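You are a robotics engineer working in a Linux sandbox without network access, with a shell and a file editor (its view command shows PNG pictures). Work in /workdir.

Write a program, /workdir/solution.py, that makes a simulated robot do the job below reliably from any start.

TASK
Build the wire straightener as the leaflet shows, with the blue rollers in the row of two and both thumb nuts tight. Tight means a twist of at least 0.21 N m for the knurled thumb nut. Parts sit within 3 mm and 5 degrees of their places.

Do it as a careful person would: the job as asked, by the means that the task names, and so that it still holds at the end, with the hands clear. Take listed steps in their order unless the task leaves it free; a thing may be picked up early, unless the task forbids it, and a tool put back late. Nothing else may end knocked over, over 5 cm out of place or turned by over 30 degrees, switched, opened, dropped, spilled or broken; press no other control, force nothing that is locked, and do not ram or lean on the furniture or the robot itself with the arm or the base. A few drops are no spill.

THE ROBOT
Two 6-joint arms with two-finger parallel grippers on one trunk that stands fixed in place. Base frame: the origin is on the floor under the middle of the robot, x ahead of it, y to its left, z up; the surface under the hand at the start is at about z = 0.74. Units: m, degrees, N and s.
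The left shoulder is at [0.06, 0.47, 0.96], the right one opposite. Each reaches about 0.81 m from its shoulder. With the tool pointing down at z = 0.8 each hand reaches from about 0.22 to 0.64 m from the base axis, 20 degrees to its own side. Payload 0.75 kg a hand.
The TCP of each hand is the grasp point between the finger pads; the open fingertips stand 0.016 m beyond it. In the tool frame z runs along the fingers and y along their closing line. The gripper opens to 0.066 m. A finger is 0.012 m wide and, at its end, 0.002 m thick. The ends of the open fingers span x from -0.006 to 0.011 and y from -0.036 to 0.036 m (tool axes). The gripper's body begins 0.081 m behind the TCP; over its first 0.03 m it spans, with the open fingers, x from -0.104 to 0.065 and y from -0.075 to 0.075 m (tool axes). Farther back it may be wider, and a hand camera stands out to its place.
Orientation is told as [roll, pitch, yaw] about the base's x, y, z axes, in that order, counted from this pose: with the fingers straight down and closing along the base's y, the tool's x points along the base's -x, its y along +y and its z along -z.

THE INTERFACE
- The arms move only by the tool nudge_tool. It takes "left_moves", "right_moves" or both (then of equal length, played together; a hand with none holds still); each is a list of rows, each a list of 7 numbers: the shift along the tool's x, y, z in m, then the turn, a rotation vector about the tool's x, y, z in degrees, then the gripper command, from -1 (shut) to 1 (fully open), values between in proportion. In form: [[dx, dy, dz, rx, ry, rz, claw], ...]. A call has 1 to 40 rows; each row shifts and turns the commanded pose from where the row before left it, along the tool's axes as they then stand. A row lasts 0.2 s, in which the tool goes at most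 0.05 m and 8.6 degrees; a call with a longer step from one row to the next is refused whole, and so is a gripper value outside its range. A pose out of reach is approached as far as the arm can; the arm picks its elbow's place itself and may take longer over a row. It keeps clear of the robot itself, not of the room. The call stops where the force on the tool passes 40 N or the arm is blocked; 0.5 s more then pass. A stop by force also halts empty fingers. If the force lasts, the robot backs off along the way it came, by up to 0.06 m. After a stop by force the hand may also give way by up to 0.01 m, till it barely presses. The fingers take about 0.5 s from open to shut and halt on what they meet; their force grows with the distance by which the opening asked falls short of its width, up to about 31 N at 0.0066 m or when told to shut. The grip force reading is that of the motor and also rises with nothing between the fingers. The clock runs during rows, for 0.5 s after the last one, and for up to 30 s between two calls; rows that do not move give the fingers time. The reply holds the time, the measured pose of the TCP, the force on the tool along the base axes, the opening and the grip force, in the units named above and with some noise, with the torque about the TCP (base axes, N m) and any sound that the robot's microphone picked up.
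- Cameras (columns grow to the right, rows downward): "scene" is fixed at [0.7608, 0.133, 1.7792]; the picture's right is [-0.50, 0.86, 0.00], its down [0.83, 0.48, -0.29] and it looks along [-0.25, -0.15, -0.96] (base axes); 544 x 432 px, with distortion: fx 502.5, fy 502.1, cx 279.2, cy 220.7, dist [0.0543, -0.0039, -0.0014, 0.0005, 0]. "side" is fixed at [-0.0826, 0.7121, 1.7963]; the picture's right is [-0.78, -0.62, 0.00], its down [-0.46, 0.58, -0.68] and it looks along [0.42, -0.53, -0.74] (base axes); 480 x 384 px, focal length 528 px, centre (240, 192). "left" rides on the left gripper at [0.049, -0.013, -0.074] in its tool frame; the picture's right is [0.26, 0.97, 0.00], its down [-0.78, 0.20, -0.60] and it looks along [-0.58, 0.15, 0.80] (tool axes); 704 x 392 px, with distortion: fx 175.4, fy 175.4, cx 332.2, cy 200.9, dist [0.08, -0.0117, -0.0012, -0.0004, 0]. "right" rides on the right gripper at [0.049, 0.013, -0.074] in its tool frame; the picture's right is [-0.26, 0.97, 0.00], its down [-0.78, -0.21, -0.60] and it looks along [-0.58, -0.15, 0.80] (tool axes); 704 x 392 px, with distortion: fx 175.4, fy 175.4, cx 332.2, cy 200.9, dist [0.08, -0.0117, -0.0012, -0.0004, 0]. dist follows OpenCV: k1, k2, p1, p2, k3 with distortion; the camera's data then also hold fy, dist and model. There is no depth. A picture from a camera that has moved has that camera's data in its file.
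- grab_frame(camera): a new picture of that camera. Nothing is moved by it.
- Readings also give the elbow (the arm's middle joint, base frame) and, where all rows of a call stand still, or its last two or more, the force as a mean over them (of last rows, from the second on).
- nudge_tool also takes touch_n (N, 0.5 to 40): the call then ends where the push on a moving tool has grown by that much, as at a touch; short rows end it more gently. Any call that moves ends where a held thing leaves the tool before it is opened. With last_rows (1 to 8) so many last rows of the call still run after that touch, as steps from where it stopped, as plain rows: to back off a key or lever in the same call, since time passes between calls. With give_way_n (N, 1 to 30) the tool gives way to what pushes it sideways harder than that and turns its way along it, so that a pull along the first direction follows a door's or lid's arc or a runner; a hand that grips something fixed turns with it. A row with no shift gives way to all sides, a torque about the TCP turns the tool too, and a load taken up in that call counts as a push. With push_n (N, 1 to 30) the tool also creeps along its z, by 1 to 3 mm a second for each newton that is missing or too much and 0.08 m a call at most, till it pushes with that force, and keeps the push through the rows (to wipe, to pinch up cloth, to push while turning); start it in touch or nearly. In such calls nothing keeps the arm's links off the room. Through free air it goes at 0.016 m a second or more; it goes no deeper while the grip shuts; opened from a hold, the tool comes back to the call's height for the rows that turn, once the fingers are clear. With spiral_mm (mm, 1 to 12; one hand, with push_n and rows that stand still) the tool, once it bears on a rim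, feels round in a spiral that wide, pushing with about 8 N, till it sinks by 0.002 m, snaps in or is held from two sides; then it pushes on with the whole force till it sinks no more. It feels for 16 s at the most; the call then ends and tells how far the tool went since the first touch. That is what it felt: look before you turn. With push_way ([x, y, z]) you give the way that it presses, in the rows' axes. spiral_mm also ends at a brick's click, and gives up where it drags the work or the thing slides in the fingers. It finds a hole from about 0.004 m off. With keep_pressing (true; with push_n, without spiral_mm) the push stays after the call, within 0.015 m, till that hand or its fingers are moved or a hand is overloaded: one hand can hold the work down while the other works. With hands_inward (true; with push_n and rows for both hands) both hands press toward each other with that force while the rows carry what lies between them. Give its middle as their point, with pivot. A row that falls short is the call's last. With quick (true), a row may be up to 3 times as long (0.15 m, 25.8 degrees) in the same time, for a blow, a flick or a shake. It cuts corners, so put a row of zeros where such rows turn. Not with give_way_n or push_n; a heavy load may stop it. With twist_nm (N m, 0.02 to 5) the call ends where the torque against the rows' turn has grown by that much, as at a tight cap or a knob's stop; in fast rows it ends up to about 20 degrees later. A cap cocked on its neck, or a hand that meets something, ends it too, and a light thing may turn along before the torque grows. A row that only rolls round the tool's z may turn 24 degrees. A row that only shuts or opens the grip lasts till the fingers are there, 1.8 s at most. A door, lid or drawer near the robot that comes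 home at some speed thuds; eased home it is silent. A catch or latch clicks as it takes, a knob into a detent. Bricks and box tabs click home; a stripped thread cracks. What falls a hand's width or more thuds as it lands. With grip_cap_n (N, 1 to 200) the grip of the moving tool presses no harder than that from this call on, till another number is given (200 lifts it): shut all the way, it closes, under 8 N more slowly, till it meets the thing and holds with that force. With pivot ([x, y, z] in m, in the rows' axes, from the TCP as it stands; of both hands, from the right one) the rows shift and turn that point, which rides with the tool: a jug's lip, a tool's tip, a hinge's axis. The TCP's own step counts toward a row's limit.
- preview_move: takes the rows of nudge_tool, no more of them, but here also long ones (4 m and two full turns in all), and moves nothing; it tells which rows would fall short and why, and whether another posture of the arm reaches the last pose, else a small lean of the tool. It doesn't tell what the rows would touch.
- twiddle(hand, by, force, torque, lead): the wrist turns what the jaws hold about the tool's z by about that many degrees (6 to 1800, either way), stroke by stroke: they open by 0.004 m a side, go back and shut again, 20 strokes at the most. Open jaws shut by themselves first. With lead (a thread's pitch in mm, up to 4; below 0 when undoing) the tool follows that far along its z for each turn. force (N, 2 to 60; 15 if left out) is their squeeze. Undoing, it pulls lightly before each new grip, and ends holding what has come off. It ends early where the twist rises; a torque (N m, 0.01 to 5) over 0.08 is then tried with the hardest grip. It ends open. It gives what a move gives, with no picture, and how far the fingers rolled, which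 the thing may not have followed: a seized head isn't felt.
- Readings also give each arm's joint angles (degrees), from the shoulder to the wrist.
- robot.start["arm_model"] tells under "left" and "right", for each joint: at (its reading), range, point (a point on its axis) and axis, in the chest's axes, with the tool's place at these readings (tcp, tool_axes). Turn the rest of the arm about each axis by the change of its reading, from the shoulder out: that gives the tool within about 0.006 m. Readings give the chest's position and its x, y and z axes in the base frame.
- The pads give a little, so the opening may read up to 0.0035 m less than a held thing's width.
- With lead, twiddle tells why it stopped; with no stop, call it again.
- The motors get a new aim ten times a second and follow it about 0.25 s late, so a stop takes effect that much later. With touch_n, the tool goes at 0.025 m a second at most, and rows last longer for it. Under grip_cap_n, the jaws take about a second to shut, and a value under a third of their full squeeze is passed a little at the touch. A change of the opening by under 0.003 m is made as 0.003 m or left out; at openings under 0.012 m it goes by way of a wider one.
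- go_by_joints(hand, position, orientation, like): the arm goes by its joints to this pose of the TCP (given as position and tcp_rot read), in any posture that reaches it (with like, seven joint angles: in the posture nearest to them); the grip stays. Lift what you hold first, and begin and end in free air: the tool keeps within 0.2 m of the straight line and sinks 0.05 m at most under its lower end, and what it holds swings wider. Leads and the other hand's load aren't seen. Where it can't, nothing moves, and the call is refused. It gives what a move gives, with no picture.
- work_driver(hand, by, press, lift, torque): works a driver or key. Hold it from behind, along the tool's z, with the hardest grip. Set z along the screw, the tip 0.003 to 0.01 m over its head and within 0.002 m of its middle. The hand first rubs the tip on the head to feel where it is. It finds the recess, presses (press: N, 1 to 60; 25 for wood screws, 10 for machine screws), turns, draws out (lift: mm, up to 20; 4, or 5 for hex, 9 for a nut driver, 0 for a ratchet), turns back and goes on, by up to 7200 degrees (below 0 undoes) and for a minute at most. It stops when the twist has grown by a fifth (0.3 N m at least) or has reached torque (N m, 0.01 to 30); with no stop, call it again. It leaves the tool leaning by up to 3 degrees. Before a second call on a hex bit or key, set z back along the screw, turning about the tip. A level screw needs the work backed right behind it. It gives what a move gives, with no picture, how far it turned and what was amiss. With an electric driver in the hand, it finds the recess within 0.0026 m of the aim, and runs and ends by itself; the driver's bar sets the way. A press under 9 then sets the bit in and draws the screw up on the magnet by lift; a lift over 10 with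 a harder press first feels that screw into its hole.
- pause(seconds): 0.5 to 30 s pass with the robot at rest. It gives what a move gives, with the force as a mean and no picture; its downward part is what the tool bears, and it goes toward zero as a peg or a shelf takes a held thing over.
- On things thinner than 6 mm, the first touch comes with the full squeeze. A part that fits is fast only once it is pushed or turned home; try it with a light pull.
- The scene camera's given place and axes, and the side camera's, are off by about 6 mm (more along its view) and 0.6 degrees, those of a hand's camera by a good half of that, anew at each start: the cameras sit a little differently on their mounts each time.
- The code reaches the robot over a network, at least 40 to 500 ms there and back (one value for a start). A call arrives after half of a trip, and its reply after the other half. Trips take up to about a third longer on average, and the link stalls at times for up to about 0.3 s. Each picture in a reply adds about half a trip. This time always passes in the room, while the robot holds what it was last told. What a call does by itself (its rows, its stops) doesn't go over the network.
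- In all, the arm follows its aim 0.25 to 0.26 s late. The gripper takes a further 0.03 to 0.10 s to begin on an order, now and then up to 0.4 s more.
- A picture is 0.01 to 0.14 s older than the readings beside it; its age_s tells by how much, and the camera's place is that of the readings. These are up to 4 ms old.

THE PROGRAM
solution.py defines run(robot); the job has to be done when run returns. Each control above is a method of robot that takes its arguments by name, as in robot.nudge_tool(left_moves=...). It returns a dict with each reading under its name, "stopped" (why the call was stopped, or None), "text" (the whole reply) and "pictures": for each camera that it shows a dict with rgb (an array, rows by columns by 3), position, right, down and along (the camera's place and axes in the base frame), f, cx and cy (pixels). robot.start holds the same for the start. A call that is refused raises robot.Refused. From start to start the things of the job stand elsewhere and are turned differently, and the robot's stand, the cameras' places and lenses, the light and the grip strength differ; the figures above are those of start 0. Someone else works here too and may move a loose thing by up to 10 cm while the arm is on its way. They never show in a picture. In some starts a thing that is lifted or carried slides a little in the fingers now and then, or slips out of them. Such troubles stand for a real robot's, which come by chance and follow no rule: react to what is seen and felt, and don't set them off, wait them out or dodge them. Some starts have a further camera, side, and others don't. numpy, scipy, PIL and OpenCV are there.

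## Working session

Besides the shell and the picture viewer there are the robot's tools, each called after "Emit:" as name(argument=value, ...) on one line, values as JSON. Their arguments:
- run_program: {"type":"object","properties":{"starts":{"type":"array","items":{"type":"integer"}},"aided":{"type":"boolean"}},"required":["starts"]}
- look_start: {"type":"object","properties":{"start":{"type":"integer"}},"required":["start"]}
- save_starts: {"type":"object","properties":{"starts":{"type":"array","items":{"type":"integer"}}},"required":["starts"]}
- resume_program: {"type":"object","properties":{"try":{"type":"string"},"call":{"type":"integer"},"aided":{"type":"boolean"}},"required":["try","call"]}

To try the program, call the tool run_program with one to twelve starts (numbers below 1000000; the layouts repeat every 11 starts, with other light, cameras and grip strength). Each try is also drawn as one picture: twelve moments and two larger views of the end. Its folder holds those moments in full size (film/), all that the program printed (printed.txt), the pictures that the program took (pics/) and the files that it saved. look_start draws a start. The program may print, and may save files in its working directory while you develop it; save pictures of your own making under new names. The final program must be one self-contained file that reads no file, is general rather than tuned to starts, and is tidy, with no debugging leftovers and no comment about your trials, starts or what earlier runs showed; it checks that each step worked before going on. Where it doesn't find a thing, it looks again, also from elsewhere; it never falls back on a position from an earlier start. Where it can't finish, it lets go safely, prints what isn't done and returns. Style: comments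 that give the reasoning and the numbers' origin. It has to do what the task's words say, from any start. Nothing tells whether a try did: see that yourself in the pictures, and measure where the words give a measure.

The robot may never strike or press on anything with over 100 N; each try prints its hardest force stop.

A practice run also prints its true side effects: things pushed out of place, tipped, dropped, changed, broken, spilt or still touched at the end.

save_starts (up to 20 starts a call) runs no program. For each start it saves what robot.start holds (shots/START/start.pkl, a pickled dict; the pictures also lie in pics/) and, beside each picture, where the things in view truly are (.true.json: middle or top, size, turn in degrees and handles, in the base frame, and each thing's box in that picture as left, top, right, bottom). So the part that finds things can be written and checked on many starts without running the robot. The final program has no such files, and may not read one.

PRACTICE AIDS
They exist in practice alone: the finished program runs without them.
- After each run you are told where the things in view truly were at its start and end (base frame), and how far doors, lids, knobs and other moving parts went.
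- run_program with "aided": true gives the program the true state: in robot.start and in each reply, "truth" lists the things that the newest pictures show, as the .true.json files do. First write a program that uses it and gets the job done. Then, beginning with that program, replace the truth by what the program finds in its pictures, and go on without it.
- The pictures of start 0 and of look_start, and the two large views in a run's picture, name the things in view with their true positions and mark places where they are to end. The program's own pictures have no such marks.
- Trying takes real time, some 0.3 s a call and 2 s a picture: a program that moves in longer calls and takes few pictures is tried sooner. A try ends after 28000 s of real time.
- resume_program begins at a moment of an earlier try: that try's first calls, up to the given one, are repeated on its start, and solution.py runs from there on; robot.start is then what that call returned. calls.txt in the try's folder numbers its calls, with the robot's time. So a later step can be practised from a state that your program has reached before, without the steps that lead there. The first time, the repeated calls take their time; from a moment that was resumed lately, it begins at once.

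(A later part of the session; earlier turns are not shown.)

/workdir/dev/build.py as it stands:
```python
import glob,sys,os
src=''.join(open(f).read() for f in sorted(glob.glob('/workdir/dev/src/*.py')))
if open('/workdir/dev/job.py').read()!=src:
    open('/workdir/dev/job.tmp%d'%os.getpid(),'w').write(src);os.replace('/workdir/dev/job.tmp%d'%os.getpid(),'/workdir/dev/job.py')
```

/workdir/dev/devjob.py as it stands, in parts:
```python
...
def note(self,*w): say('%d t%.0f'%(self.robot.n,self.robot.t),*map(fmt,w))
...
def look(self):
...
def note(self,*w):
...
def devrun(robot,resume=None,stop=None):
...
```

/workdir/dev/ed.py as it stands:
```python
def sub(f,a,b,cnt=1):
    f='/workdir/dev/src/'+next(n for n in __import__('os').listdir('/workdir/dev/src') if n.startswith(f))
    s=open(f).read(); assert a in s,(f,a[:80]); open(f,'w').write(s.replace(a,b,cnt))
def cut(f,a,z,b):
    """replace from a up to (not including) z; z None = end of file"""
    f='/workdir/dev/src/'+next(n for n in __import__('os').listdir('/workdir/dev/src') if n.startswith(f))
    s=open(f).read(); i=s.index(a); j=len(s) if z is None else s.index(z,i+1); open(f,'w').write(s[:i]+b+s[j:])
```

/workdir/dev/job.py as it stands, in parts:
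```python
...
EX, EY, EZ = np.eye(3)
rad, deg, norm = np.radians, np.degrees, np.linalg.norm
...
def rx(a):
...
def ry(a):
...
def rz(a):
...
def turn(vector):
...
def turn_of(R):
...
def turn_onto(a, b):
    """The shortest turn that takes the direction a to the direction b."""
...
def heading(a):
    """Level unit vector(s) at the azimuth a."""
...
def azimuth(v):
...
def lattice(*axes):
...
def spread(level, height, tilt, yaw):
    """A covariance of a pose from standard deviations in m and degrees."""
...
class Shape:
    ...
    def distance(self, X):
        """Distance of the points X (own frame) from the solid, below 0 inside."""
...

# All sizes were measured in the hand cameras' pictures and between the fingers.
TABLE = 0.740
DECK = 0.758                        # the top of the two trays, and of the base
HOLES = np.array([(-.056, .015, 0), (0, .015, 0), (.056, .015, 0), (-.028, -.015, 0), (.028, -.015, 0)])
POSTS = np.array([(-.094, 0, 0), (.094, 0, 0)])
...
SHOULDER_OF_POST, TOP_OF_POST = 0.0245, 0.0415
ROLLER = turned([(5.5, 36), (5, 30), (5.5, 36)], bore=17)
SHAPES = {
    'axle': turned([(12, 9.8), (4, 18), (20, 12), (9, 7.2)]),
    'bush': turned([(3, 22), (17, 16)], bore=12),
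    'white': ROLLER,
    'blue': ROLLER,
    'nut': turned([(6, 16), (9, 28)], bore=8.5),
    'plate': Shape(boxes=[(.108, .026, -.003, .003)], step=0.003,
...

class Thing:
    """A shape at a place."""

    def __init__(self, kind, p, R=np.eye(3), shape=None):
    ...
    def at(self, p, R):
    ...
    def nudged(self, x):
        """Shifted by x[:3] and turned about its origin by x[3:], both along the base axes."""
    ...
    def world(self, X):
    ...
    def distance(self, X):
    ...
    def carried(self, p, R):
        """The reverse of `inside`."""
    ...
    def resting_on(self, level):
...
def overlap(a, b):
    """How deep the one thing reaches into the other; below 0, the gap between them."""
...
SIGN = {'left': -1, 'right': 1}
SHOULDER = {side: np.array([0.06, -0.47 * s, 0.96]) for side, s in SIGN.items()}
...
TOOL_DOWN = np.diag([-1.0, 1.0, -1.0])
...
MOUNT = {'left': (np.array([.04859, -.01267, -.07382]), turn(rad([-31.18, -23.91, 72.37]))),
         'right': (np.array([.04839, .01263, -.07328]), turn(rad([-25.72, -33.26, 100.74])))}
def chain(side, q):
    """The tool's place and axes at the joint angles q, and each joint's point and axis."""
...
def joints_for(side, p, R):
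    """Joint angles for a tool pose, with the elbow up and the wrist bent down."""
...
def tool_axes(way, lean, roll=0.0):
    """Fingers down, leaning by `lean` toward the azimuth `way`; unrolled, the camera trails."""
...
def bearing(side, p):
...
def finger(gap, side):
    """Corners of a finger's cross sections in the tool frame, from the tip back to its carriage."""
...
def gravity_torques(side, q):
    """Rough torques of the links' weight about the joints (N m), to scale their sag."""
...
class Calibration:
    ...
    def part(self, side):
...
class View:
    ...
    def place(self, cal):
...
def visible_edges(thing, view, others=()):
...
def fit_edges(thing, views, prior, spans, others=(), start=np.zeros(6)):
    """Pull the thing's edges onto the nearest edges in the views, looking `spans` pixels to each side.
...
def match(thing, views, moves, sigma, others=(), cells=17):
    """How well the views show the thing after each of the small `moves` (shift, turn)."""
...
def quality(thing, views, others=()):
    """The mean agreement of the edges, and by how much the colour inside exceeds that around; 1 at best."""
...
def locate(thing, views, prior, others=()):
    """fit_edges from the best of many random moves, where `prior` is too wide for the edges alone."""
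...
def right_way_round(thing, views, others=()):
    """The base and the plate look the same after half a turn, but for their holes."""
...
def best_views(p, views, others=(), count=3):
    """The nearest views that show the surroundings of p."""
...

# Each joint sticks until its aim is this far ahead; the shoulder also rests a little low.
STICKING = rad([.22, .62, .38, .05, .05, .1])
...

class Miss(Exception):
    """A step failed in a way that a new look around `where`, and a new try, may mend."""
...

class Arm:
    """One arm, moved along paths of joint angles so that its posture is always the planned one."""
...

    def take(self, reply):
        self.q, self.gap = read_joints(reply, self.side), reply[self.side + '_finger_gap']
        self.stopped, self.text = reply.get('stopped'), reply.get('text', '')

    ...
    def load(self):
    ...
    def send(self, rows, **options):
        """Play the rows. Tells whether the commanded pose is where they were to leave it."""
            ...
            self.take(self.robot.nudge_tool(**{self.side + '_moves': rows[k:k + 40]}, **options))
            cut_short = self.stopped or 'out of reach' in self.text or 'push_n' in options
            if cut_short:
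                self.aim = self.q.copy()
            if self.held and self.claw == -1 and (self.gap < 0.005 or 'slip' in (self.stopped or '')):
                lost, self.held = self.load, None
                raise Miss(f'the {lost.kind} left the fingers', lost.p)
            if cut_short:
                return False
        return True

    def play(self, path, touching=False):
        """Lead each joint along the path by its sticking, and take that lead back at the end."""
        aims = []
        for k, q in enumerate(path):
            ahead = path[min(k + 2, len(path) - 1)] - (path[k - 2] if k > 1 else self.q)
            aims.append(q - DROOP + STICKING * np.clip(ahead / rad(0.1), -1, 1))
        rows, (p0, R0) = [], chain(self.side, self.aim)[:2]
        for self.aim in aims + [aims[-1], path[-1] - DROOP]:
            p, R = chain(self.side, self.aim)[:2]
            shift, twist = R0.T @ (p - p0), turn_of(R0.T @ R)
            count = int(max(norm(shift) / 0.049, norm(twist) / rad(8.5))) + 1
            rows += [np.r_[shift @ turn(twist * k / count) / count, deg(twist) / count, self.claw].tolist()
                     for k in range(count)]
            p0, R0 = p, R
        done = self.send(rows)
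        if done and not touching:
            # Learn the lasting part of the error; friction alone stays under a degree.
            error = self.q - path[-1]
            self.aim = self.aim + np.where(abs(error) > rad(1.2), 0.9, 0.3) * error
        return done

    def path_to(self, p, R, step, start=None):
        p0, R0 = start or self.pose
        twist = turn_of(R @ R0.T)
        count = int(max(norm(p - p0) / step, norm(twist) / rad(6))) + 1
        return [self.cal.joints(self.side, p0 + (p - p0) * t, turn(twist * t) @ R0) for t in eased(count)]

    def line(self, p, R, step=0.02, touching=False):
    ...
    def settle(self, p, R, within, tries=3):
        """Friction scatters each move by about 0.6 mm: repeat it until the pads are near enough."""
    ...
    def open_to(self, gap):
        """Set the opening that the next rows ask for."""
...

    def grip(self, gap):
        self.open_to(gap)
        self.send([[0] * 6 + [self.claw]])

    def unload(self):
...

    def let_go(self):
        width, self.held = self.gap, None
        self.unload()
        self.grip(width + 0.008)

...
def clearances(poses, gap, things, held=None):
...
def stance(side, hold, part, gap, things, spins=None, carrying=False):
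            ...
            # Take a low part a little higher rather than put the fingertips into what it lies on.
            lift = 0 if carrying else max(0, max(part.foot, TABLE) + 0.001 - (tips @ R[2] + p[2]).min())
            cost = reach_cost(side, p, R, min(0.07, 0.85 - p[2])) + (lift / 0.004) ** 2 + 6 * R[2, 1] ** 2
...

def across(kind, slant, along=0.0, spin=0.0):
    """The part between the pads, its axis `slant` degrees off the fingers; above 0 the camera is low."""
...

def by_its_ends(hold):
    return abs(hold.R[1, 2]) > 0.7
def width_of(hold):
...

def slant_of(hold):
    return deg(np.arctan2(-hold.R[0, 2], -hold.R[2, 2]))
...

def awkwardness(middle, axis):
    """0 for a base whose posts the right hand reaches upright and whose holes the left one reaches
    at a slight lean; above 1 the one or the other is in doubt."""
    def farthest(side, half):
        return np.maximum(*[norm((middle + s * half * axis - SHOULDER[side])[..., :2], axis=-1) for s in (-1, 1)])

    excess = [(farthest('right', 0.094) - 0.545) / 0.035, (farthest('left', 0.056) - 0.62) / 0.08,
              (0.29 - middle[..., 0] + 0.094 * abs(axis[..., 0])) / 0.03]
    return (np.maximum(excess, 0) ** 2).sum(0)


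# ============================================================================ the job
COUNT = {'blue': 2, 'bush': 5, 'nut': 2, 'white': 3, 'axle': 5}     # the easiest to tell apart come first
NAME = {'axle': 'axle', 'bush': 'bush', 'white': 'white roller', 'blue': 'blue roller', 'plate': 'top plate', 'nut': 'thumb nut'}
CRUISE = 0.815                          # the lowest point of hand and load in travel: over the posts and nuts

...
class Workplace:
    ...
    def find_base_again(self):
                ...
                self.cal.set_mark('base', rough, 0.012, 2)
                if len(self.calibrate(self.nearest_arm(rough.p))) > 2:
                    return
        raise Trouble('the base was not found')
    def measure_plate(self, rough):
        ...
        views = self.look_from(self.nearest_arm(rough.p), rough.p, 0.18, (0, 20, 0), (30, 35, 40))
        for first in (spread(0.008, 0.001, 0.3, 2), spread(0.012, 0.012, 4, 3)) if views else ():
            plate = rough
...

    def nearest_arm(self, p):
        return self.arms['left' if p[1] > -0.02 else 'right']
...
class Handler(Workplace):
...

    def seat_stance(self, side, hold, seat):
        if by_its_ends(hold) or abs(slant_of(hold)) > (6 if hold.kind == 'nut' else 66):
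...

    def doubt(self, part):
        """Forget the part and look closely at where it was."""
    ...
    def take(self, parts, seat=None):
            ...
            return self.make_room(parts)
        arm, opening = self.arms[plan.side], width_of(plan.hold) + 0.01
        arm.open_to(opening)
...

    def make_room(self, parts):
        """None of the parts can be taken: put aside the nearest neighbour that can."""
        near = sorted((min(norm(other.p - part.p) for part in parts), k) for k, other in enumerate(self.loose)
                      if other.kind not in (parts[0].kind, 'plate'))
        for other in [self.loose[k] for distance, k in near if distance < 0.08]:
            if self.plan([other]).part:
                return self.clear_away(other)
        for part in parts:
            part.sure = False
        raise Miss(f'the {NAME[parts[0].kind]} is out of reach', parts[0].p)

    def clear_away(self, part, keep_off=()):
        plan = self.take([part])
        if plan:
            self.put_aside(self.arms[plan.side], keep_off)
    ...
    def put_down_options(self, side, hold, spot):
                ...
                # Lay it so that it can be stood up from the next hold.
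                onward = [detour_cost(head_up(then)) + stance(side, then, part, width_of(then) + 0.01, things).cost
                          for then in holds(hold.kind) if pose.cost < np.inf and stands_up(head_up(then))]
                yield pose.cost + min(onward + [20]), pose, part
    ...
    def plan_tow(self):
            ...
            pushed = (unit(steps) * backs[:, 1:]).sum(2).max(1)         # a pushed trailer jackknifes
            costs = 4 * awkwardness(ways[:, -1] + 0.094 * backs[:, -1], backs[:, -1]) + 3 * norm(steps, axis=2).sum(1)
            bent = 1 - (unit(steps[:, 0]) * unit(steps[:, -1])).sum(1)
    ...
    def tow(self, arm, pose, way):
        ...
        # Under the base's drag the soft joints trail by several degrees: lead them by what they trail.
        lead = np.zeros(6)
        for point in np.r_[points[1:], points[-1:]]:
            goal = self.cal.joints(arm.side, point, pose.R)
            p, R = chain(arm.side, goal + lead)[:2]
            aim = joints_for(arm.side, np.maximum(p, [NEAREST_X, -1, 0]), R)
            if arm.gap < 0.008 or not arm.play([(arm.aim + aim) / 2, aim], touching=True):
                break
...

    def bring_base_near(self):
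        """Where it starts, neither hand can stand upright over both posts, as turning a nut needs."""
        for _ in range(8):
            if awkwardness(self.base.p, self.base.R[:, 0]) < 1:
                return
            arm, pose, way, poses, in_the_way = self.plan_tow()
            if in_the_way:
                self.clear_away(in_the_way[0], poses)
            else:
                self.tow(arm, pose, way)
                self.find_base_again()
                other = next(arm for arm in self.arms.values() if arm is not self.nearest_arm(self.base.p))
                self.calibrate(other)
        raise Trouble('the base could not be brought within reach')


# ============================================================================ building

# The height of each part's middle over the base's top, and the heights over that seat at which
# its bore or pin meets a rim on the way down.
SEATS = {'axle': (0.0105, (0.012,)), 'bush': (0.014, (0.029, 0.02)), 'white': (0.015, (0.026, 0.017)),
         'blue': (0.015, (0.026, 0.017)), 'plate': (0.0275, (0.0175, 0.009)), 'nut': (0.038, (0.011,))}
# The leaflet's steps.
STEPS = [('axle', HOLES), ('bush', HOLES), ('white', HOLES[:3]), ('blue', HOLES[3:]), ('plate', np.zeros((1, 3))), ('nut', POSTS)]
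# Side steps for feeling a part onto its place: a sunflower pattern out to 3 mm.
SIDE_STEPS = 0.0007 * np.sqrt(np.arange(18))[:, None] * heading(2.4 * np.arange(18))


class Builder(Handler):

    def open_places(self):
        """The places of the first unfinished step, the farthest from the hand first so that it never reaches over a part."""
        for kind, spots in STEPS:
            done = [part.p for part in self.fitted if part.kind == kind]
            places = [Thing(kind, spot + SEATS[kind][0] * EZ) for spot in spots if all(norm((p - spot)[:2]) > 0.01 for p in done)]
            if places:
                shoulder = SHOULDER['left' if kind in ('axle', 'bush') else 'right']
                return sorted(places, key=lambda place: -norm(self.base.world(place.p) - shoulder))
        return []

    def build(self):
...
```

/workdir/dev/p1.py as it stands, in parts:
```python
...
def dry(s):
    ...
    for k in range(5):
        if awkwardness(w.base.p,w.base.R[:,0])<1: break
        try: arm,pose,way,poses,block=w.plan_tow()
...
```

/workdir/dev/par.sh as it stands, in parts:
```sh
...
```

```bash
cd /workdir/dev; cat > p2.py <<'EOF'
from util import *
ims=[]
for s,xy in((11,(.676,.160)),(3,(.596,.07)),(27,(.711,.364)),(27,(.571,.035)),(9,(.636,.181))):
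    w=load(f'../runs/015_start{s}/surveyed.pkl');part=min(w.loose,key=lambda p:norm(p.p[:2]-xy));part0=part;part=part.resting_on(TABLE)
    things=[t for t in w.fixtures+w.trays+w.loose if t is not part0]
    print(s,part.p*1e3,'az %.0f'%deg(azimuth(part.R[:,2])),'bearing %.0f'%deg(bearing('left',part.p)),'dist %.3f'%norm((part.p-SHOULDER['left'])[:2]),[(t.kind,round(-overlap(part,t)*1e3)) for t in things if -overlap(part,t)<.04])
    res=[]
    for sl in list(range(-170,180,10))+['E','e']:
        hold=across('axle',sl) if not isinstance(sl,str) else Thing('axle',PAD,rx(rad(90 if sl=='E' else -90)))
        gap=width_of(hold)+.01;tips=np.concatenate([finger(gap,q)[0] for q in(-1,1)]);best=None
        for spin in rad(np.arange(0,360,5)):
            R=part.R@rz(spin)@hold.R.T;p=part.p-R@hold.p
            if R[2,2]>-.4 or abs(R[2,1])>.55: continue
            lift=max(0,TABLE+.001-(tips@R[2]+p[2]).min());c=reach_cost('left',p,R,.07)
            if c==np.inf or lift>.0035: continue
            room=clearances([(p+(z+lift)*EZ,R) for z in(0,.012,.03)],gap,things)
            r=(room.min()*1e3,sl,(['table']+[t.kind for t in things])[room.argmin()],round(c,1),round(deg(np.arcsin(R[2,1]))))
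            best=max(best,r,key=lambda r:r[0]) if best else r
        if best: res.append(best)
    print('   ',[('%.1f'%r[0],*r[1:]) for r in sorted(res,key=lambda r:-r[0])[:5]])
    V=views_of(f'015_start{s}',w.cal,lambda l:l['side']=='left');v=best_views(part.p,V)[0];ims.append(draw(v,[part],s=3,size=42))
cv2.imwrite('../v/a.png',np.hstack(ims))
EOF
python3 p2.py
```

```text
11 [675.7 160.5 748. ] az 0 bearing -27 dist 0.689 [('leaflet', 20), ('tray', 21), ('axle', 28)]
    [('-3.3', 140, 'bush', np.float64(0.9), -5), ('-10.4', 150, 'bush', np.float64(1.0), 0), ('-14.3', 160, 'tray', np.float64(1.3), 0), ('-14.8', -140, 'tray', np.float64(0.9), 10), ('-23.3', -150, 'table', np.float64(1.0), 0)]
3 [596.3  70.1 748. ] az -90 bearing -37 dist 0.669 [('tray', 18), ('bush', 24)]
    []
27 [711.2 363.9 748.4] az 40 bearing -9 dist 0.660 [('tray', 20)]
    [('1.0', -130, 'table', np.float64(0.9), 10), ('1.0', 130, 'table', np.float64(0.9), -10), ('1.0', 140, 'table', np.float64(0.8), -10), ('-5.2', 150, 'tray', np.float64(1.0), -10), ('-14.2', -140, 'tray', np.float64(0.8), 10)]
27 [571.1  35.3 748.4] az -106 bearing -40 dist 0.671 [('tray', 17)]
    []
9 [636.5 181.1 747.9] az -83 bearing -27 dist 0.645 [('tray', 20)]
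    [('1.0', -130, 'table', np.float64(0.8), -9), ('1.0', -120, 'table', np.float64(0.9), -9), ('1.0', -110, 'table', np.float64(0.9), -14), ('1.0', 110, 'table', np.float64(0.9), 14), ('1.0', 120, 'table', np.float64(0.9), 9)]
```

View /workdir/v/a.png

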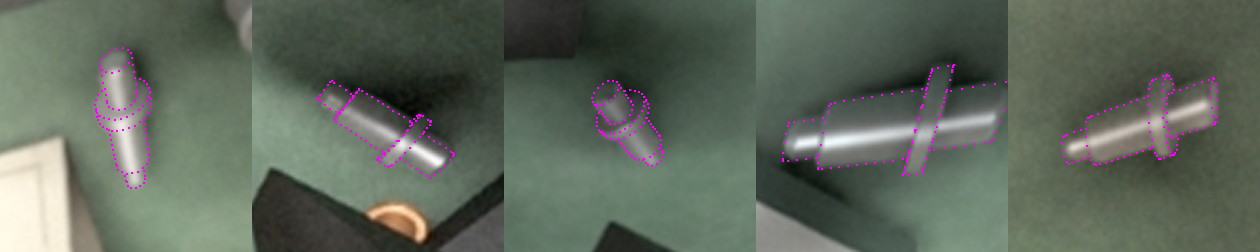

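```bash
cd /workdir/dev; wc -l m1.py m2.py mech.py; cat m2.py | cut -c1-220 | head -30; ls ../runs | tr '\n' ' '; python3 - <<'EOF'
from util import *
for s in STARTS:
    w=load(f'../runs/015_start{s}/surveyed.pkl');print(s,w.plate.p*1e3,'%.0f'%deg(azimuth(w.plate.R[:,0])),[ (p.p*1e3).astype(int).tolist() for p in w.loose if p.kind=='nut'])
EOF
```

```text
  16 m1.py
  20 m2.py
  44 mech.py
  80 total
from util import *
cal,V=old_views('010_start0','../runs/009_start0/dragged.pkl');cal,W=old_views('011_start0','../runs/009_start0/dragged.pkl');V+=W
from collections import defaultdict
G=defaultdict(list)
for v in V: G[v.side,round(v.gap*500)].append(v)
print({k:len(g) for k,g in G.items()})
def finger2(gap,side):
    sections=[(.017,-.002,.008,.002),(-.004,-.006,.014,.008),(-.03,-.011,.022,.017),(-.055,-.015,.029,.03),(-.075,-.015,.029,.035)]
    return np.array([[(x, side * (gap / 2 + y), z) for x in (low, high) for y in (0, thick)] for z, low, high, thick in sections])
ims=[]
for k,g in sorted(G.items(),key=lambda kv:-len(kv[1])):
    if k not in (('left',5),('left',14),('right',26),('right',33)): continue
    im=np.max([v.rgb for v in g],0)[...,::-1];im=(255*(im/255.)**.55).astype(np.uint8);im=cv2.resize(im,None,fx=2.4,fy=2.4)[330:].copy();v=g[0]
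    for s in (-1,1):
        C=finger2(v.gap,s);U=(v.pixel(C@v.tool[1].T+v.tool[0])*2.4-[0,330]).astype(int)
        for c,col in enumerate([(255,0,0),(255,255,0),(0,0,255),(0,255,255)]):
            cv2.polylines(im,[U[:,c].copy()],False,col,1)
            for u in U[:,c]: cv2.circle(im,tuple(u),3,col,-1)
    ims.append(label(im,k))
mont(ims[:3],'../v/m.png',1)
002_start10 003_start0 004_start0 005_start0 006_start0 007_start0 008_start0 008_start1 008_start2 009_start0 010_start0 011_start0 012_start0 014_start0 014_start1 015_start1 015_start10 015_start11 015_start13 015_start26 015_start27 015_start29 015_start3 015_start6 015_start8 015_start9 016_start10 016_start29 11 [ 604.5 -318.3  772.6] -90 [[484, -419, 764], [473, -359, 765]]
1 [ 608.6 -331.1  768.7] -92 [[484, -428, 766], [477, -368, 765]]
13 [ 588.8 -220.3  769.4] -88 [[460, -263, 765], [471, -323, 765]]
3 [ 599.6 -322.6  771.5] -91 [[474, -364, 763], [484, -425, 764]]
26 [ 611.6 -298.   773.4] -92 [[489, -397, 765], [480, -336, 766]]
27 [ 661.3 -378.9  770.3] -90 [[540, -483, 765], [530, -423, 765]]
6 [ 598.4 -212.1  768.3] -89 [[469, -256, 766], [480, -316, 766]]
29 [ 603.2 -325.6  763.8] -90 [[483, -426, 764], [474, -366, 765]]
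8 [ 599.7 -338.8  771.1] -92 [[470, -376, 764], [478, -436, 765]]
9 [ 604.8 -205.1  771.8] -88 [[476, -255, 765], [489, -314, 765]]
10 [ 604.2 -329.4  770.2] -91 [[475, -366, 764], [484, -426, 765]]
```

```bash
cd /workdir/dev; python3 - <<'EOF'
from ed import *
# ---- shapes
sub('b_',"# All sizes were measured in the hand cameras' pictures and between the fingers.",
"# All sizes were measured in the hand cameras' pictures and between the fingers. The turned parts'\n# edges are chamfered, so they look about 0.3 mm smaller all round than they are.")
sub('b_',"turned([(5.5, 36), (5, 30), (5.5, 36)], bore=17)","turned([(5.3, 35.6), (5, 28), (5.3, 35.6)], bore=16)")
sub('b_',"turned([(12, 9.8), (4, 18), (20, 12), (9, 7.2)])","turned([(11.8, 10), (3.8, 17.7), (19.8, 12), (8.6, 6.6)])")
sub('b_',"turned([(3, 22), (17, 16)], bore=12)","turned([(2.6, 21.3), (16.6, 15.7)], bore=12.4)")
sub('b_',"turned([(6, 16), (9, 28)], bore=8.5)","turned([(5.9, 15.8), (8.7, 27.6)], bore=8.5)")
# ---- arm
cut('e_','# Each joint sticks','class Miss','')
cut('e_','class Arm:','    def take(','''class Servo:
    """A Kalman filter for how far from their aim an arm's joints come to rest.

    The state: the shift and turn by which the commanded pose is off what the rows add up to, and
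    for each joint a constant droop, a droop with the links' weight, and the lag of its friction.
    """
    STICKING = rad([.22, .62, .38, .05, .05, .1])       # the usual lag, from slow moves to and fro

    def __init__(self, side, q):
        self.side, self.x = side, np.r_[np.zeros(18), -self.STICKING]
        self.P = np.diag(np.r_[np.zeros(6), rad([.1, .3, .3, .1, .3, .1, 0, .1, .1, .2, .3, 0]), 0.3 * self.STICKING + rad(.03)] ** 2)
        self.restart(q, 4)

    def restart(self, q, doubt=1):
        """The commanded pose is about that of the readings q."""
        self.x[:6], self.P[:6], self.P[:, :6], self.origin = 0, 0, 0, chain(self.side, q)[0]
        self.P[:6, :6] = doubt ** 2 * spread(0.0015, 0.002, 0.2, 0.2)

    def terms(self, q, ways):
        _, _, points, axes = chain(self.side, q)
        turns = np.c_[np.cross(axes, self.origin - points), axes].T
        return np.c_[np.linalg.pinv(turns, 1e-3), np.eye(6), np.diag(gravity_torques(self.side, q)), np.diag(ways)]

    def aim_for(self, q, ways=np.zeros(6)):
        """The aim that brings the joints to q; `ways` tells for each from which side (-1 to 1)."""
        return q - self.terms(q, ways) @ self.x

    def learn(self, q, ways, error):
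        H = self.terms(q, ways)
        # A joint that was not led may rest anywhere within its friction.
        noise = np.diag((rad(0.05) + 0.15 * self.STICKING + 3 * self.STICKING * (abs(ways) < 1)) ** 2)
        self.P[6:12, 6:12] += np.eye(6) * rad(0.015) ** 2
        if error @ np.linalg.solve(H @ self.P @ H.T + noise, error) > 60:
            self.P[:6, :6] += spread(0.005, 0.005, 0.7, 0.7)        # the robot has reset its command
        K = self.P @ H.T @ np.linalg.inv(H @ self.P @ H.T + noise)
        self.x += K @ error
        self.P -= K @ H @ self.P


class Arm:
    """One arm, moved along paths of joint angles so that its posture is always the planned one."""

    def __init__(self, robot, side, cal):
        self.robot, self.side, self.cal = robot, side, cal
        self.take(robot.start)
        self.aim = self.q.copy()        # where the rows so far have left the commanded pose
        self.servo = Servo(side, self.q)
        self.claw = 1.0
        self.held = None                # the part in the fingers, told in the tool frame

''')
sub('e_',"self.stopped, self.text = reply.get('stopped'), reply.get('text', '')","self.stopped, self.text = reply.get('stopped') or '', reply.get('text', '')")
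cut('e_',"            cut_short = self.stopped","            if cut_short:\n                return False","""            cut_short = self.stopped or 'out of reach' in self.text
            if cut_short:
                self.aim = self.q.copy()
                self.servo.restart(self.q)
            if self.held and (self.gap < 0.005 or 'left the tool' in self.stopped):
                lost, self.held = self.load, None
                raise Miss(f'the {NAME[lost.kind]} slipped out of the fingers', lost.p)
""")
cut('e_','    def play(','    def path_to(','''    def play(self, path, touching=False):
        """Lead each joint along the path by its friction's lag, and take that lead back at the end."""
        aims = []
        for k, q in enumerate(path):
            ahead = path[min(k + 2, len(path) - 1)] - (path[k - 3] if k > 2 else self.q)
            ways = np.clip(ahead / rad(0.06), -1, 1)
            aims.append(self.servo.aim_for(q, ways))
        rows, (p0, R0) = [], chain(self.side, self.aim)[:2]
        for self.aim in aims + [aims[-1], self.servo.aim_for(path[-1])]:
            p, R = chain(self.side, self.aim)[:2]
            shift, twist = R0.T @ (p - p0), turn_of(R0.T @ R)
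            count = int(max(norm(shift) / 0.049, norm(twist) / rad(8.5))) + 1
            rows += [np.r_[shift @ turn(twist * k / count) / count, deg(twist) / count, self.claw].tolist()
                     for k in range(count)]
            p0, R0 = p, R
        done = self.send(rows)
        if done and not touching:
            self.servo.learn(path[-1], ways, self.q - path[-1])
        return done

    def roll(self, angle, step, **options):
        """Turn the last joint alone by `angle` degrees, clockwise as seen along the fingers."""
        count = int(abs(angle) / step) + 1
        self.aim = self.aim + np.r_[np.zeros(5), SIGN[self.side] * rad(angle)]
        return self.send([[0] * 5 + [float(angle / count), self.claw]] * count, **options)

''')
sub('e_','''    def grip(self, gap):
        self.open_to(gap)
        self.send([[0] * 6 + [self.claw]])''','''    def grip(self, gap, **options):
        self.open_to(gap)
        self.send([[0] * 6 + [self.claw]], **options)''')
sub('e_','''    def let_go(self):
        width, self.held = self.gap, None
        self.unload()
        self.grip(width + 0.008)''','''    def let_go(self, room=0.008):
        width, self.held = self.gap, None
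        self.unload()
        self.grip(width + room)''')
# NAME moves to the things
line="NAME = {'axle': 'axle', 'bush': 'bush', 'white': 'white roller', 'blue': 'blue roller', 'plate': 'top plate', 'nut': 'thumb nut'}\n"
sub('g_',line,'');sub('b_','\n\nclass Thing:',line+'\n\nclass Thing:')
# ---- holds
sub('f_',"lift = 0 if carrying else max(0, max(part.foot, TABLE) + 0.001 - (tips @ R[2] + p[2]).min())",
"floor = TABLE if part.kind == 'plate' else max(part.foot, TABLE)\n            lift = 0 if carrying else max(0, floor + 0.001 - (tips @ R[2] + p[2]).min())")
cut('f_','def across(','def by_its_ends','''def across(kind, slant, along=0.0, spin=0.0, skew=0.0):
    """The part between the pads, its axis `slant` degrees off the fingers; above 0 the camera is low.

    With a `skew` it is not square to the pads, and turns as they close.
    """
    R = ry(rad(slant)) @ rx(rad(skew)) @ TOOL_DOWN
    height = GRIP[kind][1] + 0.002 * (kind == 'axle' and abs(slant) > 100)      # keep off the collar
    height -= 0.0015 * (kind == 'plate' and skew != 0)                          # the higher finger has to catch it too
    # A nut has to lie near the axis of the wrist that turns it.
    p = PAD * [0.4 if kind == 'nut' else 1, 1, 1] - R[:, 2] * height + R[:, 0] * along
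    return Thing(kind, p, R @ rz(spin))


@lru_cache(None)
def holds(kind, skewed):
    """The ways to take a part. The skewed ones let the hand lean out farther, toward a far one."""
    if kind == 'plate':
        return [across(kind, slant, along, spin, skew) for slant in (0, 12, 24, -12) for along in (0, 0.015, -0.015, 0.03, -0.03)
                for spin in (0, np.pi) for skew in ((5, -5, 10, -10) if skewed else (0,))]
    slants = (0, 12, 24, 36, 48, 63, 75, 90, 105, 115, 125, 135, 145, -20, -36, -47, -60, -75, -90, -105, -115, -125, -135, -145)
    if skewed:
        return [across(kind, slant, skew=skew) for slant in slants if abs(slant) > 40 for skew in (20, -20, 40, -40)]
    return [across(kind, slant) for slant in slants] + [Thing(kind, PAD, rx(rad(a))) for a in (90, -90)]


''')
sub('f_','def slant_of(hold):','''def skew_of(hold):
    return 0 if by_its_ends(hold) else abs(deg(np.arcsin(hold.R[1, 2])))


def opening_for(hold):
    """5 mm of room on each side, and more for a part that lies askew."""
    return width_of(hold) + 0.01 + 0.0004 * skew_of(hold) * (hold.kind != 'plate')


def slant_of(hold):''')
cut('f_','def awkwardness(',None,'''def awkwardness(middle, axis):
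    """Three measures of a base's place: all 0 where the right hand reaches its posts upright, the
    left one its holes at a slight lean, and it is off the robot's platform; above 1 that is in doubt."""
    def farthest(side, half):
        return np.maximum(*[norm((middle + s * half * axis - SHOULDER[side])[..., :2], axis=-1) for s in (-1, 1)])

    return np.maximum([(farthest('right', 0.094) - 0.54) / 0.038, (farthest('left', 0.056) - 0.62) / 0.08,
                       (0.29 - middle[..., 0] + 0.094 * abs(axis[..., 0])) / 0.035], 0)


''')
# ---- handler
sub('h_',"4 * awkwardness(ways[:, -1] + 0.094 * backs[:, -1], backs[:, -1]) + 3 * norm(steps, axis=2).sum(1)","4 * (awkwardness(ways[:, -1] + 0.094 * backs[:, -1], backs[:, -1]) ** 2).sum(0)\n            costs += 3 * norm(steps, axis=2).sum(1)")
cut('h_','    def seat_stance(','    def doubt(','''    def seat_stance(self, side, hold, seat, things):
        if by_its_ends(hold) or abs(slant_of(hold)) > (4 if hold.kind == 'nut' else 66):
            return Stance()
        return stance(side, hold, seat.raised(0.002), width_of(hold) + 0.006, things, carrying=True)

    def plan(self, parts, seat=None, ignoring=()):
        """The cheapest way to take one of the parts, for that seat or else to put it aside."""
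        kind, best = parts[0].kind, Plan()
        things = [thing for thing in self.things() if thing not in ignoring]
        at_seat = [thing for thing in things if [thing] != parts]
        for skewed in (False, True):
            # Of the turned parts, only one that lies on its side can swing round between the fingers.
            these = [part for part in parts if not skewed or kind == 'plate' or abs(part.R[2, 2]) < 0.4]
            options = []
            for side, hold in itertools.product(SIGN, holds(kind, skewed) if these and best.cost == np.inf else ()):
                then = squeezed(hold)
                direct = self.seat_stance(side, then, seat, at_seat).cost if seat and not (skewed and kind == 'plate') else np.inf
                # Held far from its middle, the plate would sag in the fingers.
                unsafe = (skew_of(hold) / 4) ** 2 + (norm(hold.p - PAD) / 0.02) ** 2 if kind == 'plate' else (skew_of(hold) / 20) ** 2
                onward = min(direct, detour_cost(then))
                options.append((onward + unsafe + (slant_of(then) / 90) ** 2, side, hold, onward == direct))
            for onward, side, hold, direct in sorted(options, key=lambda option: option[0]):
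                for part in these if onward < best.cost else ():
                    pose = stance(side, hold, part, opening_for(hold), [thing for thing in things if thing is not part])
                    if onward + pose.cost < best.cost:
                        best = Plan(onward + pose.cost, side, hold, part, pose, direct)
        return best

''')
sub('h_',"arm, opening = self.arms[plan.side], width_of(plan.hold) + 0.01","arm, opening = self.arms[plan.side], opening_for(plan.hold)")
cut('h_','    def make_room(','    def clear_away(','''    def make_room(self, parts):
        """None of the parts can be taken: put aside the nearest neighbour that is in the way and can be."""
        others = [other for other in self.loose if other not in parts and other.kind != 'plate']
        near = sorted(others, key=lambda other: min(norm(other.p - part.p) for part in parts))[:4]
        for group in [[other] for other in near] + [near]:
            if self.plan(parts, ignoring=group).part:
                for other in group:
                    if self.plan([other]).part:
                        return self.clear_away(other)
        for part in parts:
            part.sure = False
        raise Miss(f'the {NAME[parts[0].kind]} is out of reach', parts[0].p)

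''')
sub('h_',"stance(side, then, part, width_of(then) + 0.01, things).cost\n                          for then in holds(hold.kind) if","stance(side, then, part, opening_for(then), things).cost\n                          for then in holds(hold.kind, False) if")
sub('h_',"""        lead = np.zeros(6)
        for point""","""        lead, aim = np.zeros(6), arm.q
        for point""")
sub('h_',"""            aim = joints_for(arm.side, np.maximum(p, [NEAREST_X, -1, 0]), R)
            if arm.gap < 0.008 or not arm.play([(arm.aim + aim) / 2, aim], touching=True):""","""            last, aim = aim, joints_for(arm.side, np.maximum(p, [NEAREST_X, -1, 0]), R)
            if arm.gap < 0.008 or not arm.play([(last + aim) / 2, aim], touching=True):""")
cut('h_','    def bring_base_near(',None,'''    def bring_base_near(self):
        """Where it starts, neither hand can stand upright over both posts, as turning a nut needs."""
        arm, pose, way, poses, in_the_way = self.plan_tow()
        if in_the_way:
            return self.clear_away(in_the_way[0], poses)
        self.tow(arm, pose, way)
        self.find_base_again()


# ============================================================================ building

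# The height of each part's middle over the base's top, and the heights over that seat at which
# its bore or pin meets a rim on the way down.
SEATS = {'axle': (0.0105, (0.012,)), 'bush': (0.014, (0.029, 0.02)), 'white': (0.015, (0.026, 0.017)),
         'blue': (0.015, (0.026, 0.017)), 'plate': (0.0275, (0.0175, 0.009)), 'nut': (0.038, (0.011,))}
# The leaflet's steps.
STEPS = [('axle', HOLES), ('bush', HOLES), ('white', HOLES[:3]), ('blue', HOLES[3:]), ('plate', np.zeros((1, 3))), ('nut', POSTS)]
# Side steps for feeling a part onto its place: a sunflower pattern out to 4.5 mm along the camera's
# line of sight, where a picture tells least, and to 2.5 mm across it.
SIDE_STEPS = np.sqrt(np.arange(16))[:, None] * heading(np.pi + 2.4 * np.arange(-1, 15)) * [0.00115, 0.00065, 0]
SWING = 140                             # degrees to each side that the wrist rolls when it turns a nut
TIGHT, TIGHTENED = 0.21, 0.33           # N m: the twist asked for, and the one aimed at


class Builder(Handler):
    """Goes through the leaflet's steps."""

    def __init__(self, robot):
        super().__init__(robot)
        self.to_tighten = []            # the fitted nuts that have yet to pass a twist test
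        self.to_look_at = []            # places where something went wrong

    def open_places(self):
        """The places of the first unfinished step, the farthest from the hand first so that it never reaches over a part."""
        for kind, spots in STEPS:
            done = [part.p for part in self.fitted if part.kind == kind]
            places = [Thing(kind, spot + SEATS[kind][0] * EZ) for spot in spots if all(norm((p - spot)[:2]) > 0.01 for p in done)]
            if places:
                shoulder = SHOULDER['left' if kind in ('axle', 'bush') else 'right']
                return sorted(places, key=lambda place: -norm(self.base.world(place.p) - shoulder))
        return []

    def build(self):
        most, idle = 0, 0
        while self.open_places() or self.to_tighten:
            self.note('checkpoint')
            try:
                self.next_move()
            except Miss as miss:
                self.note('MISS', miss, miss.where * 1e3)
                self.to_look_at.append(miss.where)
            most, idle = max(most, len(self.fitted)), 0 if len(self.fitted) > most else idle + 1
            if idle > 30:
                raise Trouble('30 moves in a row brought no further part into its place')

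    def next_move(self):
        laden = [arm for arm in self.arms.values() if arm.held]
        if laden:
            self.put_aside(laden[0])
        elif self.to_look_at:
            self.look_around(self.to_look_at.pop(), 0.12)
        elif awkwardness(self.base.p, self.base.R[:, 0]).max() > 1:
            self.bring_base_near()
        elif self.to_tighten:
            self.screw_down(self.to_tighten[0])
        else:
            self.fit(self.open_places()[0])

    def finish(self):
        """Put down whatever is still held, take the hands away and tell what is left to do."""
        for arm in self.arms.values():
            try:
                if arm.held:
                    self.put_aside(arm)
                self.park(arm)
            except (Trouble, Miss, self.robot.Refused) as trouble:
                print(f'The {arm.side} hand was not cleared: {trouble}.')
        left = {kind: len(spots) - sum(part.kind == kind for part in self.fitted) for kind, spots in STEPS}
        undone = [f'fitting {count} x {NAME[kind]}' for kind, count in left.items() if count]
        undone += ['tightening a thumb nut'] * bool(self.to_tighten)
        print(f'Not done: {", ".join(undone)}.' if undone else 'The straightener is built and both thumb nuts are tight.')

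    def fit(self, place):
        """One move toward getting a part of that kind to its place."""
        # What has fallen on the base has to come off it first.
        strays = [part for part in self.loose if self.base.distance(np.r_[part.p[:2], 0.75]) < 0.01 and part.p[2] > DECK]
        if strays and strays[0].kind != place.kind:
            return self.clear_away(strays[0])
        parts = strays[:1] or [part for part in self.loose if part.kind == place.kind]
        if not parts:
            return self.search(place.kind)
        plan = self.take(parts, place.carried(self.base.p, self.base.R))
        if plan and plan.direct:
            self.insert(self.arms[plan.side], place)

    def peep(self, arm, p, R):
        """The side step from the tool pose p, R that lets the camera see past a held plate or nut."""
        steps = {'plate': [(0, -0.055 * SIGN[arm.side], 0), (0, 0.075 * SIGN[arm.side], 0)],
                 'nut': [(-0.03, 0, 0), (-0.015, 0.025, 0), (-0.015, -0.025, 0)]}.get(arm.held.kind, [])
        steps = [R @ step * [1, 1, 0] for step in steps]
        return next((step for step in steps if reach_cost(arm.side, p + step, R, 0) < np.inf), np.zeros(3))

    def line_up(self, arm, place):
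        """Hover by the place until one picture has both the held part and the base where they should be.

        Gives the seat and the tool's axes for it, or None if the base has gone.
        """
        above = (SEATS[place.kind][1][0] + 0.012) * EZ
        seat = place.carried(self.base.p, self.base.R)
        pose = self.seat_stance(arm.side, arm.held, seat, self.things())
        if pose.cost == np.inf:
            raise Miss(f'the {NAME[place.kind]} lies badly in the fingers', seat.p)
        R = wound_back(arm.side, seat.p) if place.kind == 'nut' else pose.R
        step = self.peep(arm, seat.p + above - R @ arm.held.p, R)
        self.travel(arm, seat.p + above + step - R @ arm.held.p, R)
        for _ in range(4):
            view = arm.look()
            self.check_hold(arm, view)
            hidden = len(visible_edges(self.base, view, self.built + [arm.load])[0]) < 40
            base = self.sight(view, 'base') or (self.base if hidden else None)
            if not base:
                self.put_aside(arm)
                return self.find_base_again()
            if self.seat_stance(arm.side, arm.held, seat, self.things()).cost == np.inf:
                raise Miss(f'the {NAME[place.kind]} has slid in the fingers', seat.p)
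            seat = place.carried(base.p, base.R)
            if place.kind == 'plate':
                R = seat.R @ arm.held.R.T
            elif place.kind != 'nut':
                R = turn_onto(R @ arm.held.R[:, 2], EZ) @ R
            self.note('hover', (arm.load.p - seat.p - above - step) * 1e3, deg(arm.load.tilt))
            if norm(arm.load.p - seat.p - above - step) < 0.008 and norm(turn_of(R @ arm.pose[1].T)) < rad(4):
                break
            arm.line(seat.p + above + step - R @ arm.held.p, R, 0.008)
        if step.any():
            arm.line(seat.p + above - R @ arm.held.p, R, 0.012)
        return seat, R

    def press(self, arm, p, R, rim):
        """Bring the held part exactly over p, 3 mm above the rim, and go down to 11 mm below it.

        On the rim the soft joints make that about 10 N: enough to slide in over a chamfer.
        """
        over = p + (rim + 0.003) * EZ - R @ arm.held.p
        arm.line(over, R, 0.005)
        arm.settle(over, R, 0.0007)
        before = arm.load.p - p
        arm.line(over - 0.014 * EZ, R, 0.003, touching=True)
        self.note('peck', rim * 1e3, before * 1e3, (arm.load.p - p) * 1e3)
        return arm.load.p[2] - p[2]

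    def lower(self, arm, seat, R):
        """Feel the part down past each rim, a step aside each time it stays on one."""
        line_of_sight = rz(azimuth(R @ (arm.held.p - MOUNT[arm.side][0])))
        for rim in SEATS[seat.kind][1]:
            if not any(self.press(arm, seat.p + line_of_sight @ step, R, rim) < rim - 0.005 for step in SIDE_STEPS):
                return False
        for deeper in (0.003, 0.007, 0.011):
            arm.line(np.r_[arm.load.p[:2], seat.p[2] - deeper] - R @ arm.held.p, R, 0.004, touching=True)
            self.note('down', (arm.load.p - seat.p) * 1e3)
            if arm.load.p[2] - seat.p[2] < 0.0015:
                break
        return True

    def insert(self, arm, place):
        for _ in range(2):
            lined_up = self.line_up(arm, place)
            if not lined_up:
                return
            if place.kind == 'nut':
                return self.start_nut(arm, place, *lined_up)
            if self.lower(arm, *lined_up):
                break
        else:
            raise Miss(f'the {NAME[place.kind]} did not go on', lined_up[0].p)
        arm.let_go()
        p, R = arm.pose
        arm.line(p + 0.05 * EZ, R, 0.012)
        self.check_seated(arm, place)

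    def on_seat(self, place, views):
        """The part as the views have it on or over its seat, by how much it is too high, and how well its edges fit."""
        base = ([self.sight(view, 'base') for view in views][-1] or self.base) if len(views) == 1 else self.base
        seat, others = place.carried(base.p, base.R), [base] * (place.kind != 'axle')
        others += [part.carried(base.p, base.R) for part in self.fitted if part is not place]
        raised = [seat.raised(z) for z in np.arange(0, SEATS[place.kind][1][0] + 0.002, 0.002)]
        moves = np.pad(lattice(*[np.linspace(-0.001, 0.001, 3)] * 2).reshape(-1, 2), ((0, 0), (0, 4)))
        part = max(raised, key=lambda part: match(part, views, moves, 0.8, others, 29).max())
        part = part.nudged(fit_edges(part, views, spread(0.0006, 0.001, 1, 0.3), [2, 2], others)[0])
        self.note('seated', part.kind, (part.p - seat.p) * 1e3, deg(part.tilt), *quality(part, views, others))
        return part, part.p[2] - seat.p[2], quality(part, views, others)[0]

    def inspect(self, arm, place):
        """`on_seat` from where the hand is and, unless all looks well from there, from three more sides."""
        part, high, edges = self.on_seat(place, [arm.look()])
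        if edges < 0.4 or high > 0.004:
            views = self.look_from(arm, part.p, 0.14, (-35, 30, -40), (0, 35, 0), (35, 30, 40))
            for view in views:
                self.sight(view, 'base')
            return self.on_seat(place, [view.place(self.cal) for view in views]) if views else (part, high, edges)
        return part, high, edges

    def check_seated(self, arm, place):
        """Count the part as fitted if the pictures have it on its seat; stuck higher up, it is loose again."""
        part, high, edges = self.inspect(arm, place)
        if edges < 0.3:
            raise Miss(f'the {NAME[place.kind]} is not on its seat', part.p)
        if high < 0.004:
            self.fitted.append(place)
        else:
            part.sure = True
            self.loose.append(part)

    # ------------------------------------------------------------------------ the nuts

    def start_nut(self, arm, place, seat, R):
        """Press the nut on the stud's point and turn it, so that the thread has it when it is let go."""
        self.press(arm, seat.p, R, SEATS['nut'][1][0])
        arm.roll(2 * SWING, 10, twist_nm=0.15)
        self.note('started', (arm.load.p - seat.p) * 1e3, arm.held.p * 1e3, arm.stopped[:60])
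        arm.let_go(0.014)
        self.fitted.append(place)
        # Drawing one end of the plate down may ease the other, so the first nut is tested again.
        self.to_tighten = [part for part in self.fitted[::-1] if part.kind == 'nut']

    def stroke(self, arm, seat, angle, step, squeeze, twist):
        """Grip the nut with the wrist wound back, turn it and let go. Tells whether the twist was reached.

        The fingertips stay 4 mm over the plate, where they have all of the knurl at any height of the nut.
        """
        R = wound_back(arm.side, seat.p)
        p = seat.p - R @ [0.0012, 0, 0.0135]
        arm.line(p, R, 0.008)
        arm.settle(p, R, 0.0008)
        arm.grip(0, grip_cap_n=squeeze)
        if abs(arm.gap - GRIP['nut'][0]) > 0.005:
            return None
        before = SIGN[arm.side] * arm.q[5]; t0 = self.robot.last[arm.side + '_torque'][2]
        arm.roll(angle, step, twist_nm=twist)
        reached, turned = 'twist' in arm.stopped, deg(SIGN[arm.side] * arm.q[5] - before)
        self.note('stroke', reached, turned, (arm.pose[0] - p) * 1e3, arm.gap * 1e3, t0, self.robot.last[arm.side + '_torque'][2], arm.stopped[:90])
        arm.let_go(0.014)
        arm.roll(-turned, 23)
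        return reached

    def screw_down(self, place):
        """Run the nut down with a light grip that slips before it can harm the thread, then tighten it slowly."""
        seat = place.carried(self.base.p, self.base.R)
        arm = min(self.arms.values(), key=lambda arm: reach_cost(arm.side, seat.p + 0.013 * EZ, wound_back(arm.side, seat.p), 0.04)
                  + norm(arm.pose[0] - seat.p) + (arm.side == 'left') / 2)
        arm.open_to(0.042)
        self.travel(arm, seat.p + 0.06 * EZ, wound_back(arm.side, seat.p))
        base = self.sight(arm.look(), 'base')
        if not base:
            self.find_base_again()
            self.travel(arm, place.carried(self.base.p, self.base.R).p + 0.06 * EZ, wound_back(arm.side, seat.p))
            base = self.base
        seat, twist, tight = place.carried(base.p, base.R), TIGHTENED, False
        # The nut comes down in about 6 turns, 8 strokes.
        for _ in range(16):
            down = self.stroke(arm, seat, 2 * SWING, 15, 14, 0.12)
            tight = down and self.stroke(arm, seat, 70, 2, 200, twist)
            if tight or tight is None:
                break
            # The pads of a weak gripper may slip before the twist aimed at.
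            twist = max(twist - 0.02 * down, TIGHT + 0.03)
        arm.grip(0.042, grip_cap_n=200)
        arm.line(arm.pose[0] + 0.045 * EZ, arm.pose[1], 0.012)
        part, high, edges = self.inspect(arm, place)
        if edges < 0.3 or not tight and high > 0.007:
            self.fitted.remove(place)
            self.to_tighten.remove(place)
            raise Miss('the thumb nut did not stay on its post', part.p)
        if tight and high < 0.004:
            self.to_tighten.remove(place)


def wound_back(side, p):
    """The tool's axes upright over p, with the wrist ready for a clockwise stroke."""
    return tool_axes(bearing(side, p), 0, -rad(SWING))


''')
sub('g_','''                if len(self.calibrate(self.nearest_arm(rough.p))) > 2:
                    return''','''                nearer = self.nearest_arm(rough.p)
                if len(self.calibrate(nearer)) > 2:
                    self.calibrate(next(arm for arm in self.arms.values() if arm is not nearer))
                    return''')
cut('g_',"        for first in (spread(0.008","    def nearest_arm",'''        # On its battens it lies level and at a known height; after a fall it may lie anyhow.
        for first in (spread(0.008, 0.001, 0.3, 2), spread(0.012, 0.012, 4, 3), spread(0.015, 0.02, 12, 5)) if views else ():
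            plate = rough
            for prior in (first, spread(0.002, 0.002, 1, 1)):
                plate = right_way_round(plate.nudged(locate(plate, views, prior)[0]), views)
            plate.score, plate.sure = sum(quality(plate, views)), True
            self.note('plate', plate.p * 1e3, deg(plate.tilt), plate.score)
            if plate.score > 1.5:
                self.loose.append(plate)
                return

''')
EOF
sed -i 's/awkwardness(w.base.p,w.base.R\[:,0\])<1/awkwardness(w.base.p,w.base.R[:,0]).max()<1/; s/'"'"'%.0f\/'"'"'%slant_of(plan.hold)/'"'"'%.0f~%.0f\/'"'"'%(slant_of(plan.hold),skew_of(plan.hold))/' p1.py
cat >> devjob.py <<'EOF'
MOVES=[]
_learn=Servo.learn
def learn(self,q,ways,error):
    MOVES.append(dict(side=self.side,q=q,ways=ways,error=error,aim=self.aim_for(q,ways),x=self.x.copy(),origin=self.origin));_learn(self,q,ways,error)
Servo.learn=learn
_save=save
def save(name,w): _save(name,w);pickle.dump(MOVES,open('moves.pkl','wb'))
EOF
python3 build.py;  sh par.sh p1.py | grep -v '  tow' | cut -c1-330
```

```text
start 11 6s
  . . . . ax99:L135~20/21.4>8.7@102 ax99:L-47~0/2.4 . . . . . . . . . . pl2:R-0~0/1.1 . .
start 1 7s
  . . . ax103:L90~0/16.4>7.9@142 ax99:L63~0/2.8 ax98:L125~0/18.6>8.5@102 ax99:L-47~0/2.6 . . . . . wh39:R36~0/0.7 . . . . pl1:R-0~0/1.0 . .
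start 13 8s
  bl0:R-0~0/7.0>0.2
  . . . . . . . bu98:L75~0/10.7>0.5 . bu100:L75~0/11.1>0.5 . bu99:L105~0/17.8>7.5@142 bu100:L63~0/2.4 . . . . . pl0:R-0~0/1.3 . .
start 3 8s
  . . . . ax99:L135~20/20.8>8.7@102 ax99:L-47~0/2.7 . bu101:L-47~0/2.8 bu0:L-36~0/3.2 bu0:L-36~0/3.5 bu99:L-105~0/17.3>7.6@102 bu100:L-47~0/2.4 . . . . . pl2:R-0~0/0.9 . .
start 26 8s
  wh1:R12~0/7.5>0.6
  . . . ax99:L63~0/4.1 ax79:L115~0/18.2>8.3@122 ax99:L-47~0/3.5 . . . . bu98:L115~0/17.7>7.7@122 bu100:L-47~0/3.2 . . . . . pl2:R-0~0/1.2 . .
start 27 7s
  . . ax93:L-47~0/3.4 ax101:L125~20/20.2>8.5@102 ax99:L-47~0/2.7 ax101:L145~40/24.4>8.7@102 ax99:L-47~0/2.7 . . . bu99:L-47~0/2.3 bu100:L-47~0/2.5 . . . . . pl1:R-0~5/8.8>1.5 pl0:R-0~0/2.3 . .
start 6 6s
  . . . . . . . . . bu100:L63~0/3.0 wh39:R-20~0/0.4 . . bl39:R-36~0/0.6 bl48:R-36~0/1.2 pl0:R-12~0/1.7 . .
start 29 6s
  . . . ax99:L63~0/2.9 ax99:L63~0/3.0 . . . . . . . . . . pl2:R-0~0/2.2 . .
start 8 7s
  . . . . ax99:L-47~0/2.6 . . . bu99:L63~0/4.3 bu99:R-60~0/9.9>0.0 . . . . bl43:R-0~0/1.9 bl92:R75~0/8.2>1.3 . pl1:R-0~0/0.9 . .
start 9 7s
  bl0:R-0~0/7.1>0.2
  . . . . ax98:L115~0/19.4>8.3@122 ax99:L63~0/2.9 . . . . . . . . bl46:R-36~0/1.0 . pl1:R-12~0/2.7 . .
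start 10 7s
  . . . . ax99:L125~0/18.7>8.5@102 ax99:L-47~0/2.6 . . . . bu100:L75~0/10.6>0.5 . . wh89:R-125~0/0.9 . . . pl1:R-0~0/1.0 . .
```

```bash
cd /workdir/dev; python3 - <<'EOF'
from ed import *
sub('h_',"""        self.press(arm, seat.p, R, SEATS['nut'][1][0])
        arm.roll(2 * SWING, 10, twist_nm=0.15)
        self.note('started', (arm.load.p - seat.p) * 1e3, arm.held.p * 1e3, arm.stopped[:60])
""","""        self.press(arm, seat.p, R, SEATS['nut'][1][0])
        hold, arm.held = arm.held, None
        arm.roll(2 * SWING, 10, twist_nm=0.15)
        self.note('started', (hold.carried(*arm.pose).p - seat.p) * 1e3, hold.p * 1e3, arm.stopped[:60])
""")
EOF
python3 build.py; cat > ../solution.py <<'EOF'
import sys
sys.path.insert(0,'/workdir/dev')
from devjob import *
def run(robot):
    del STEPS[:4]
    devrun(robot)
EOF
```

```text
(no output)
```

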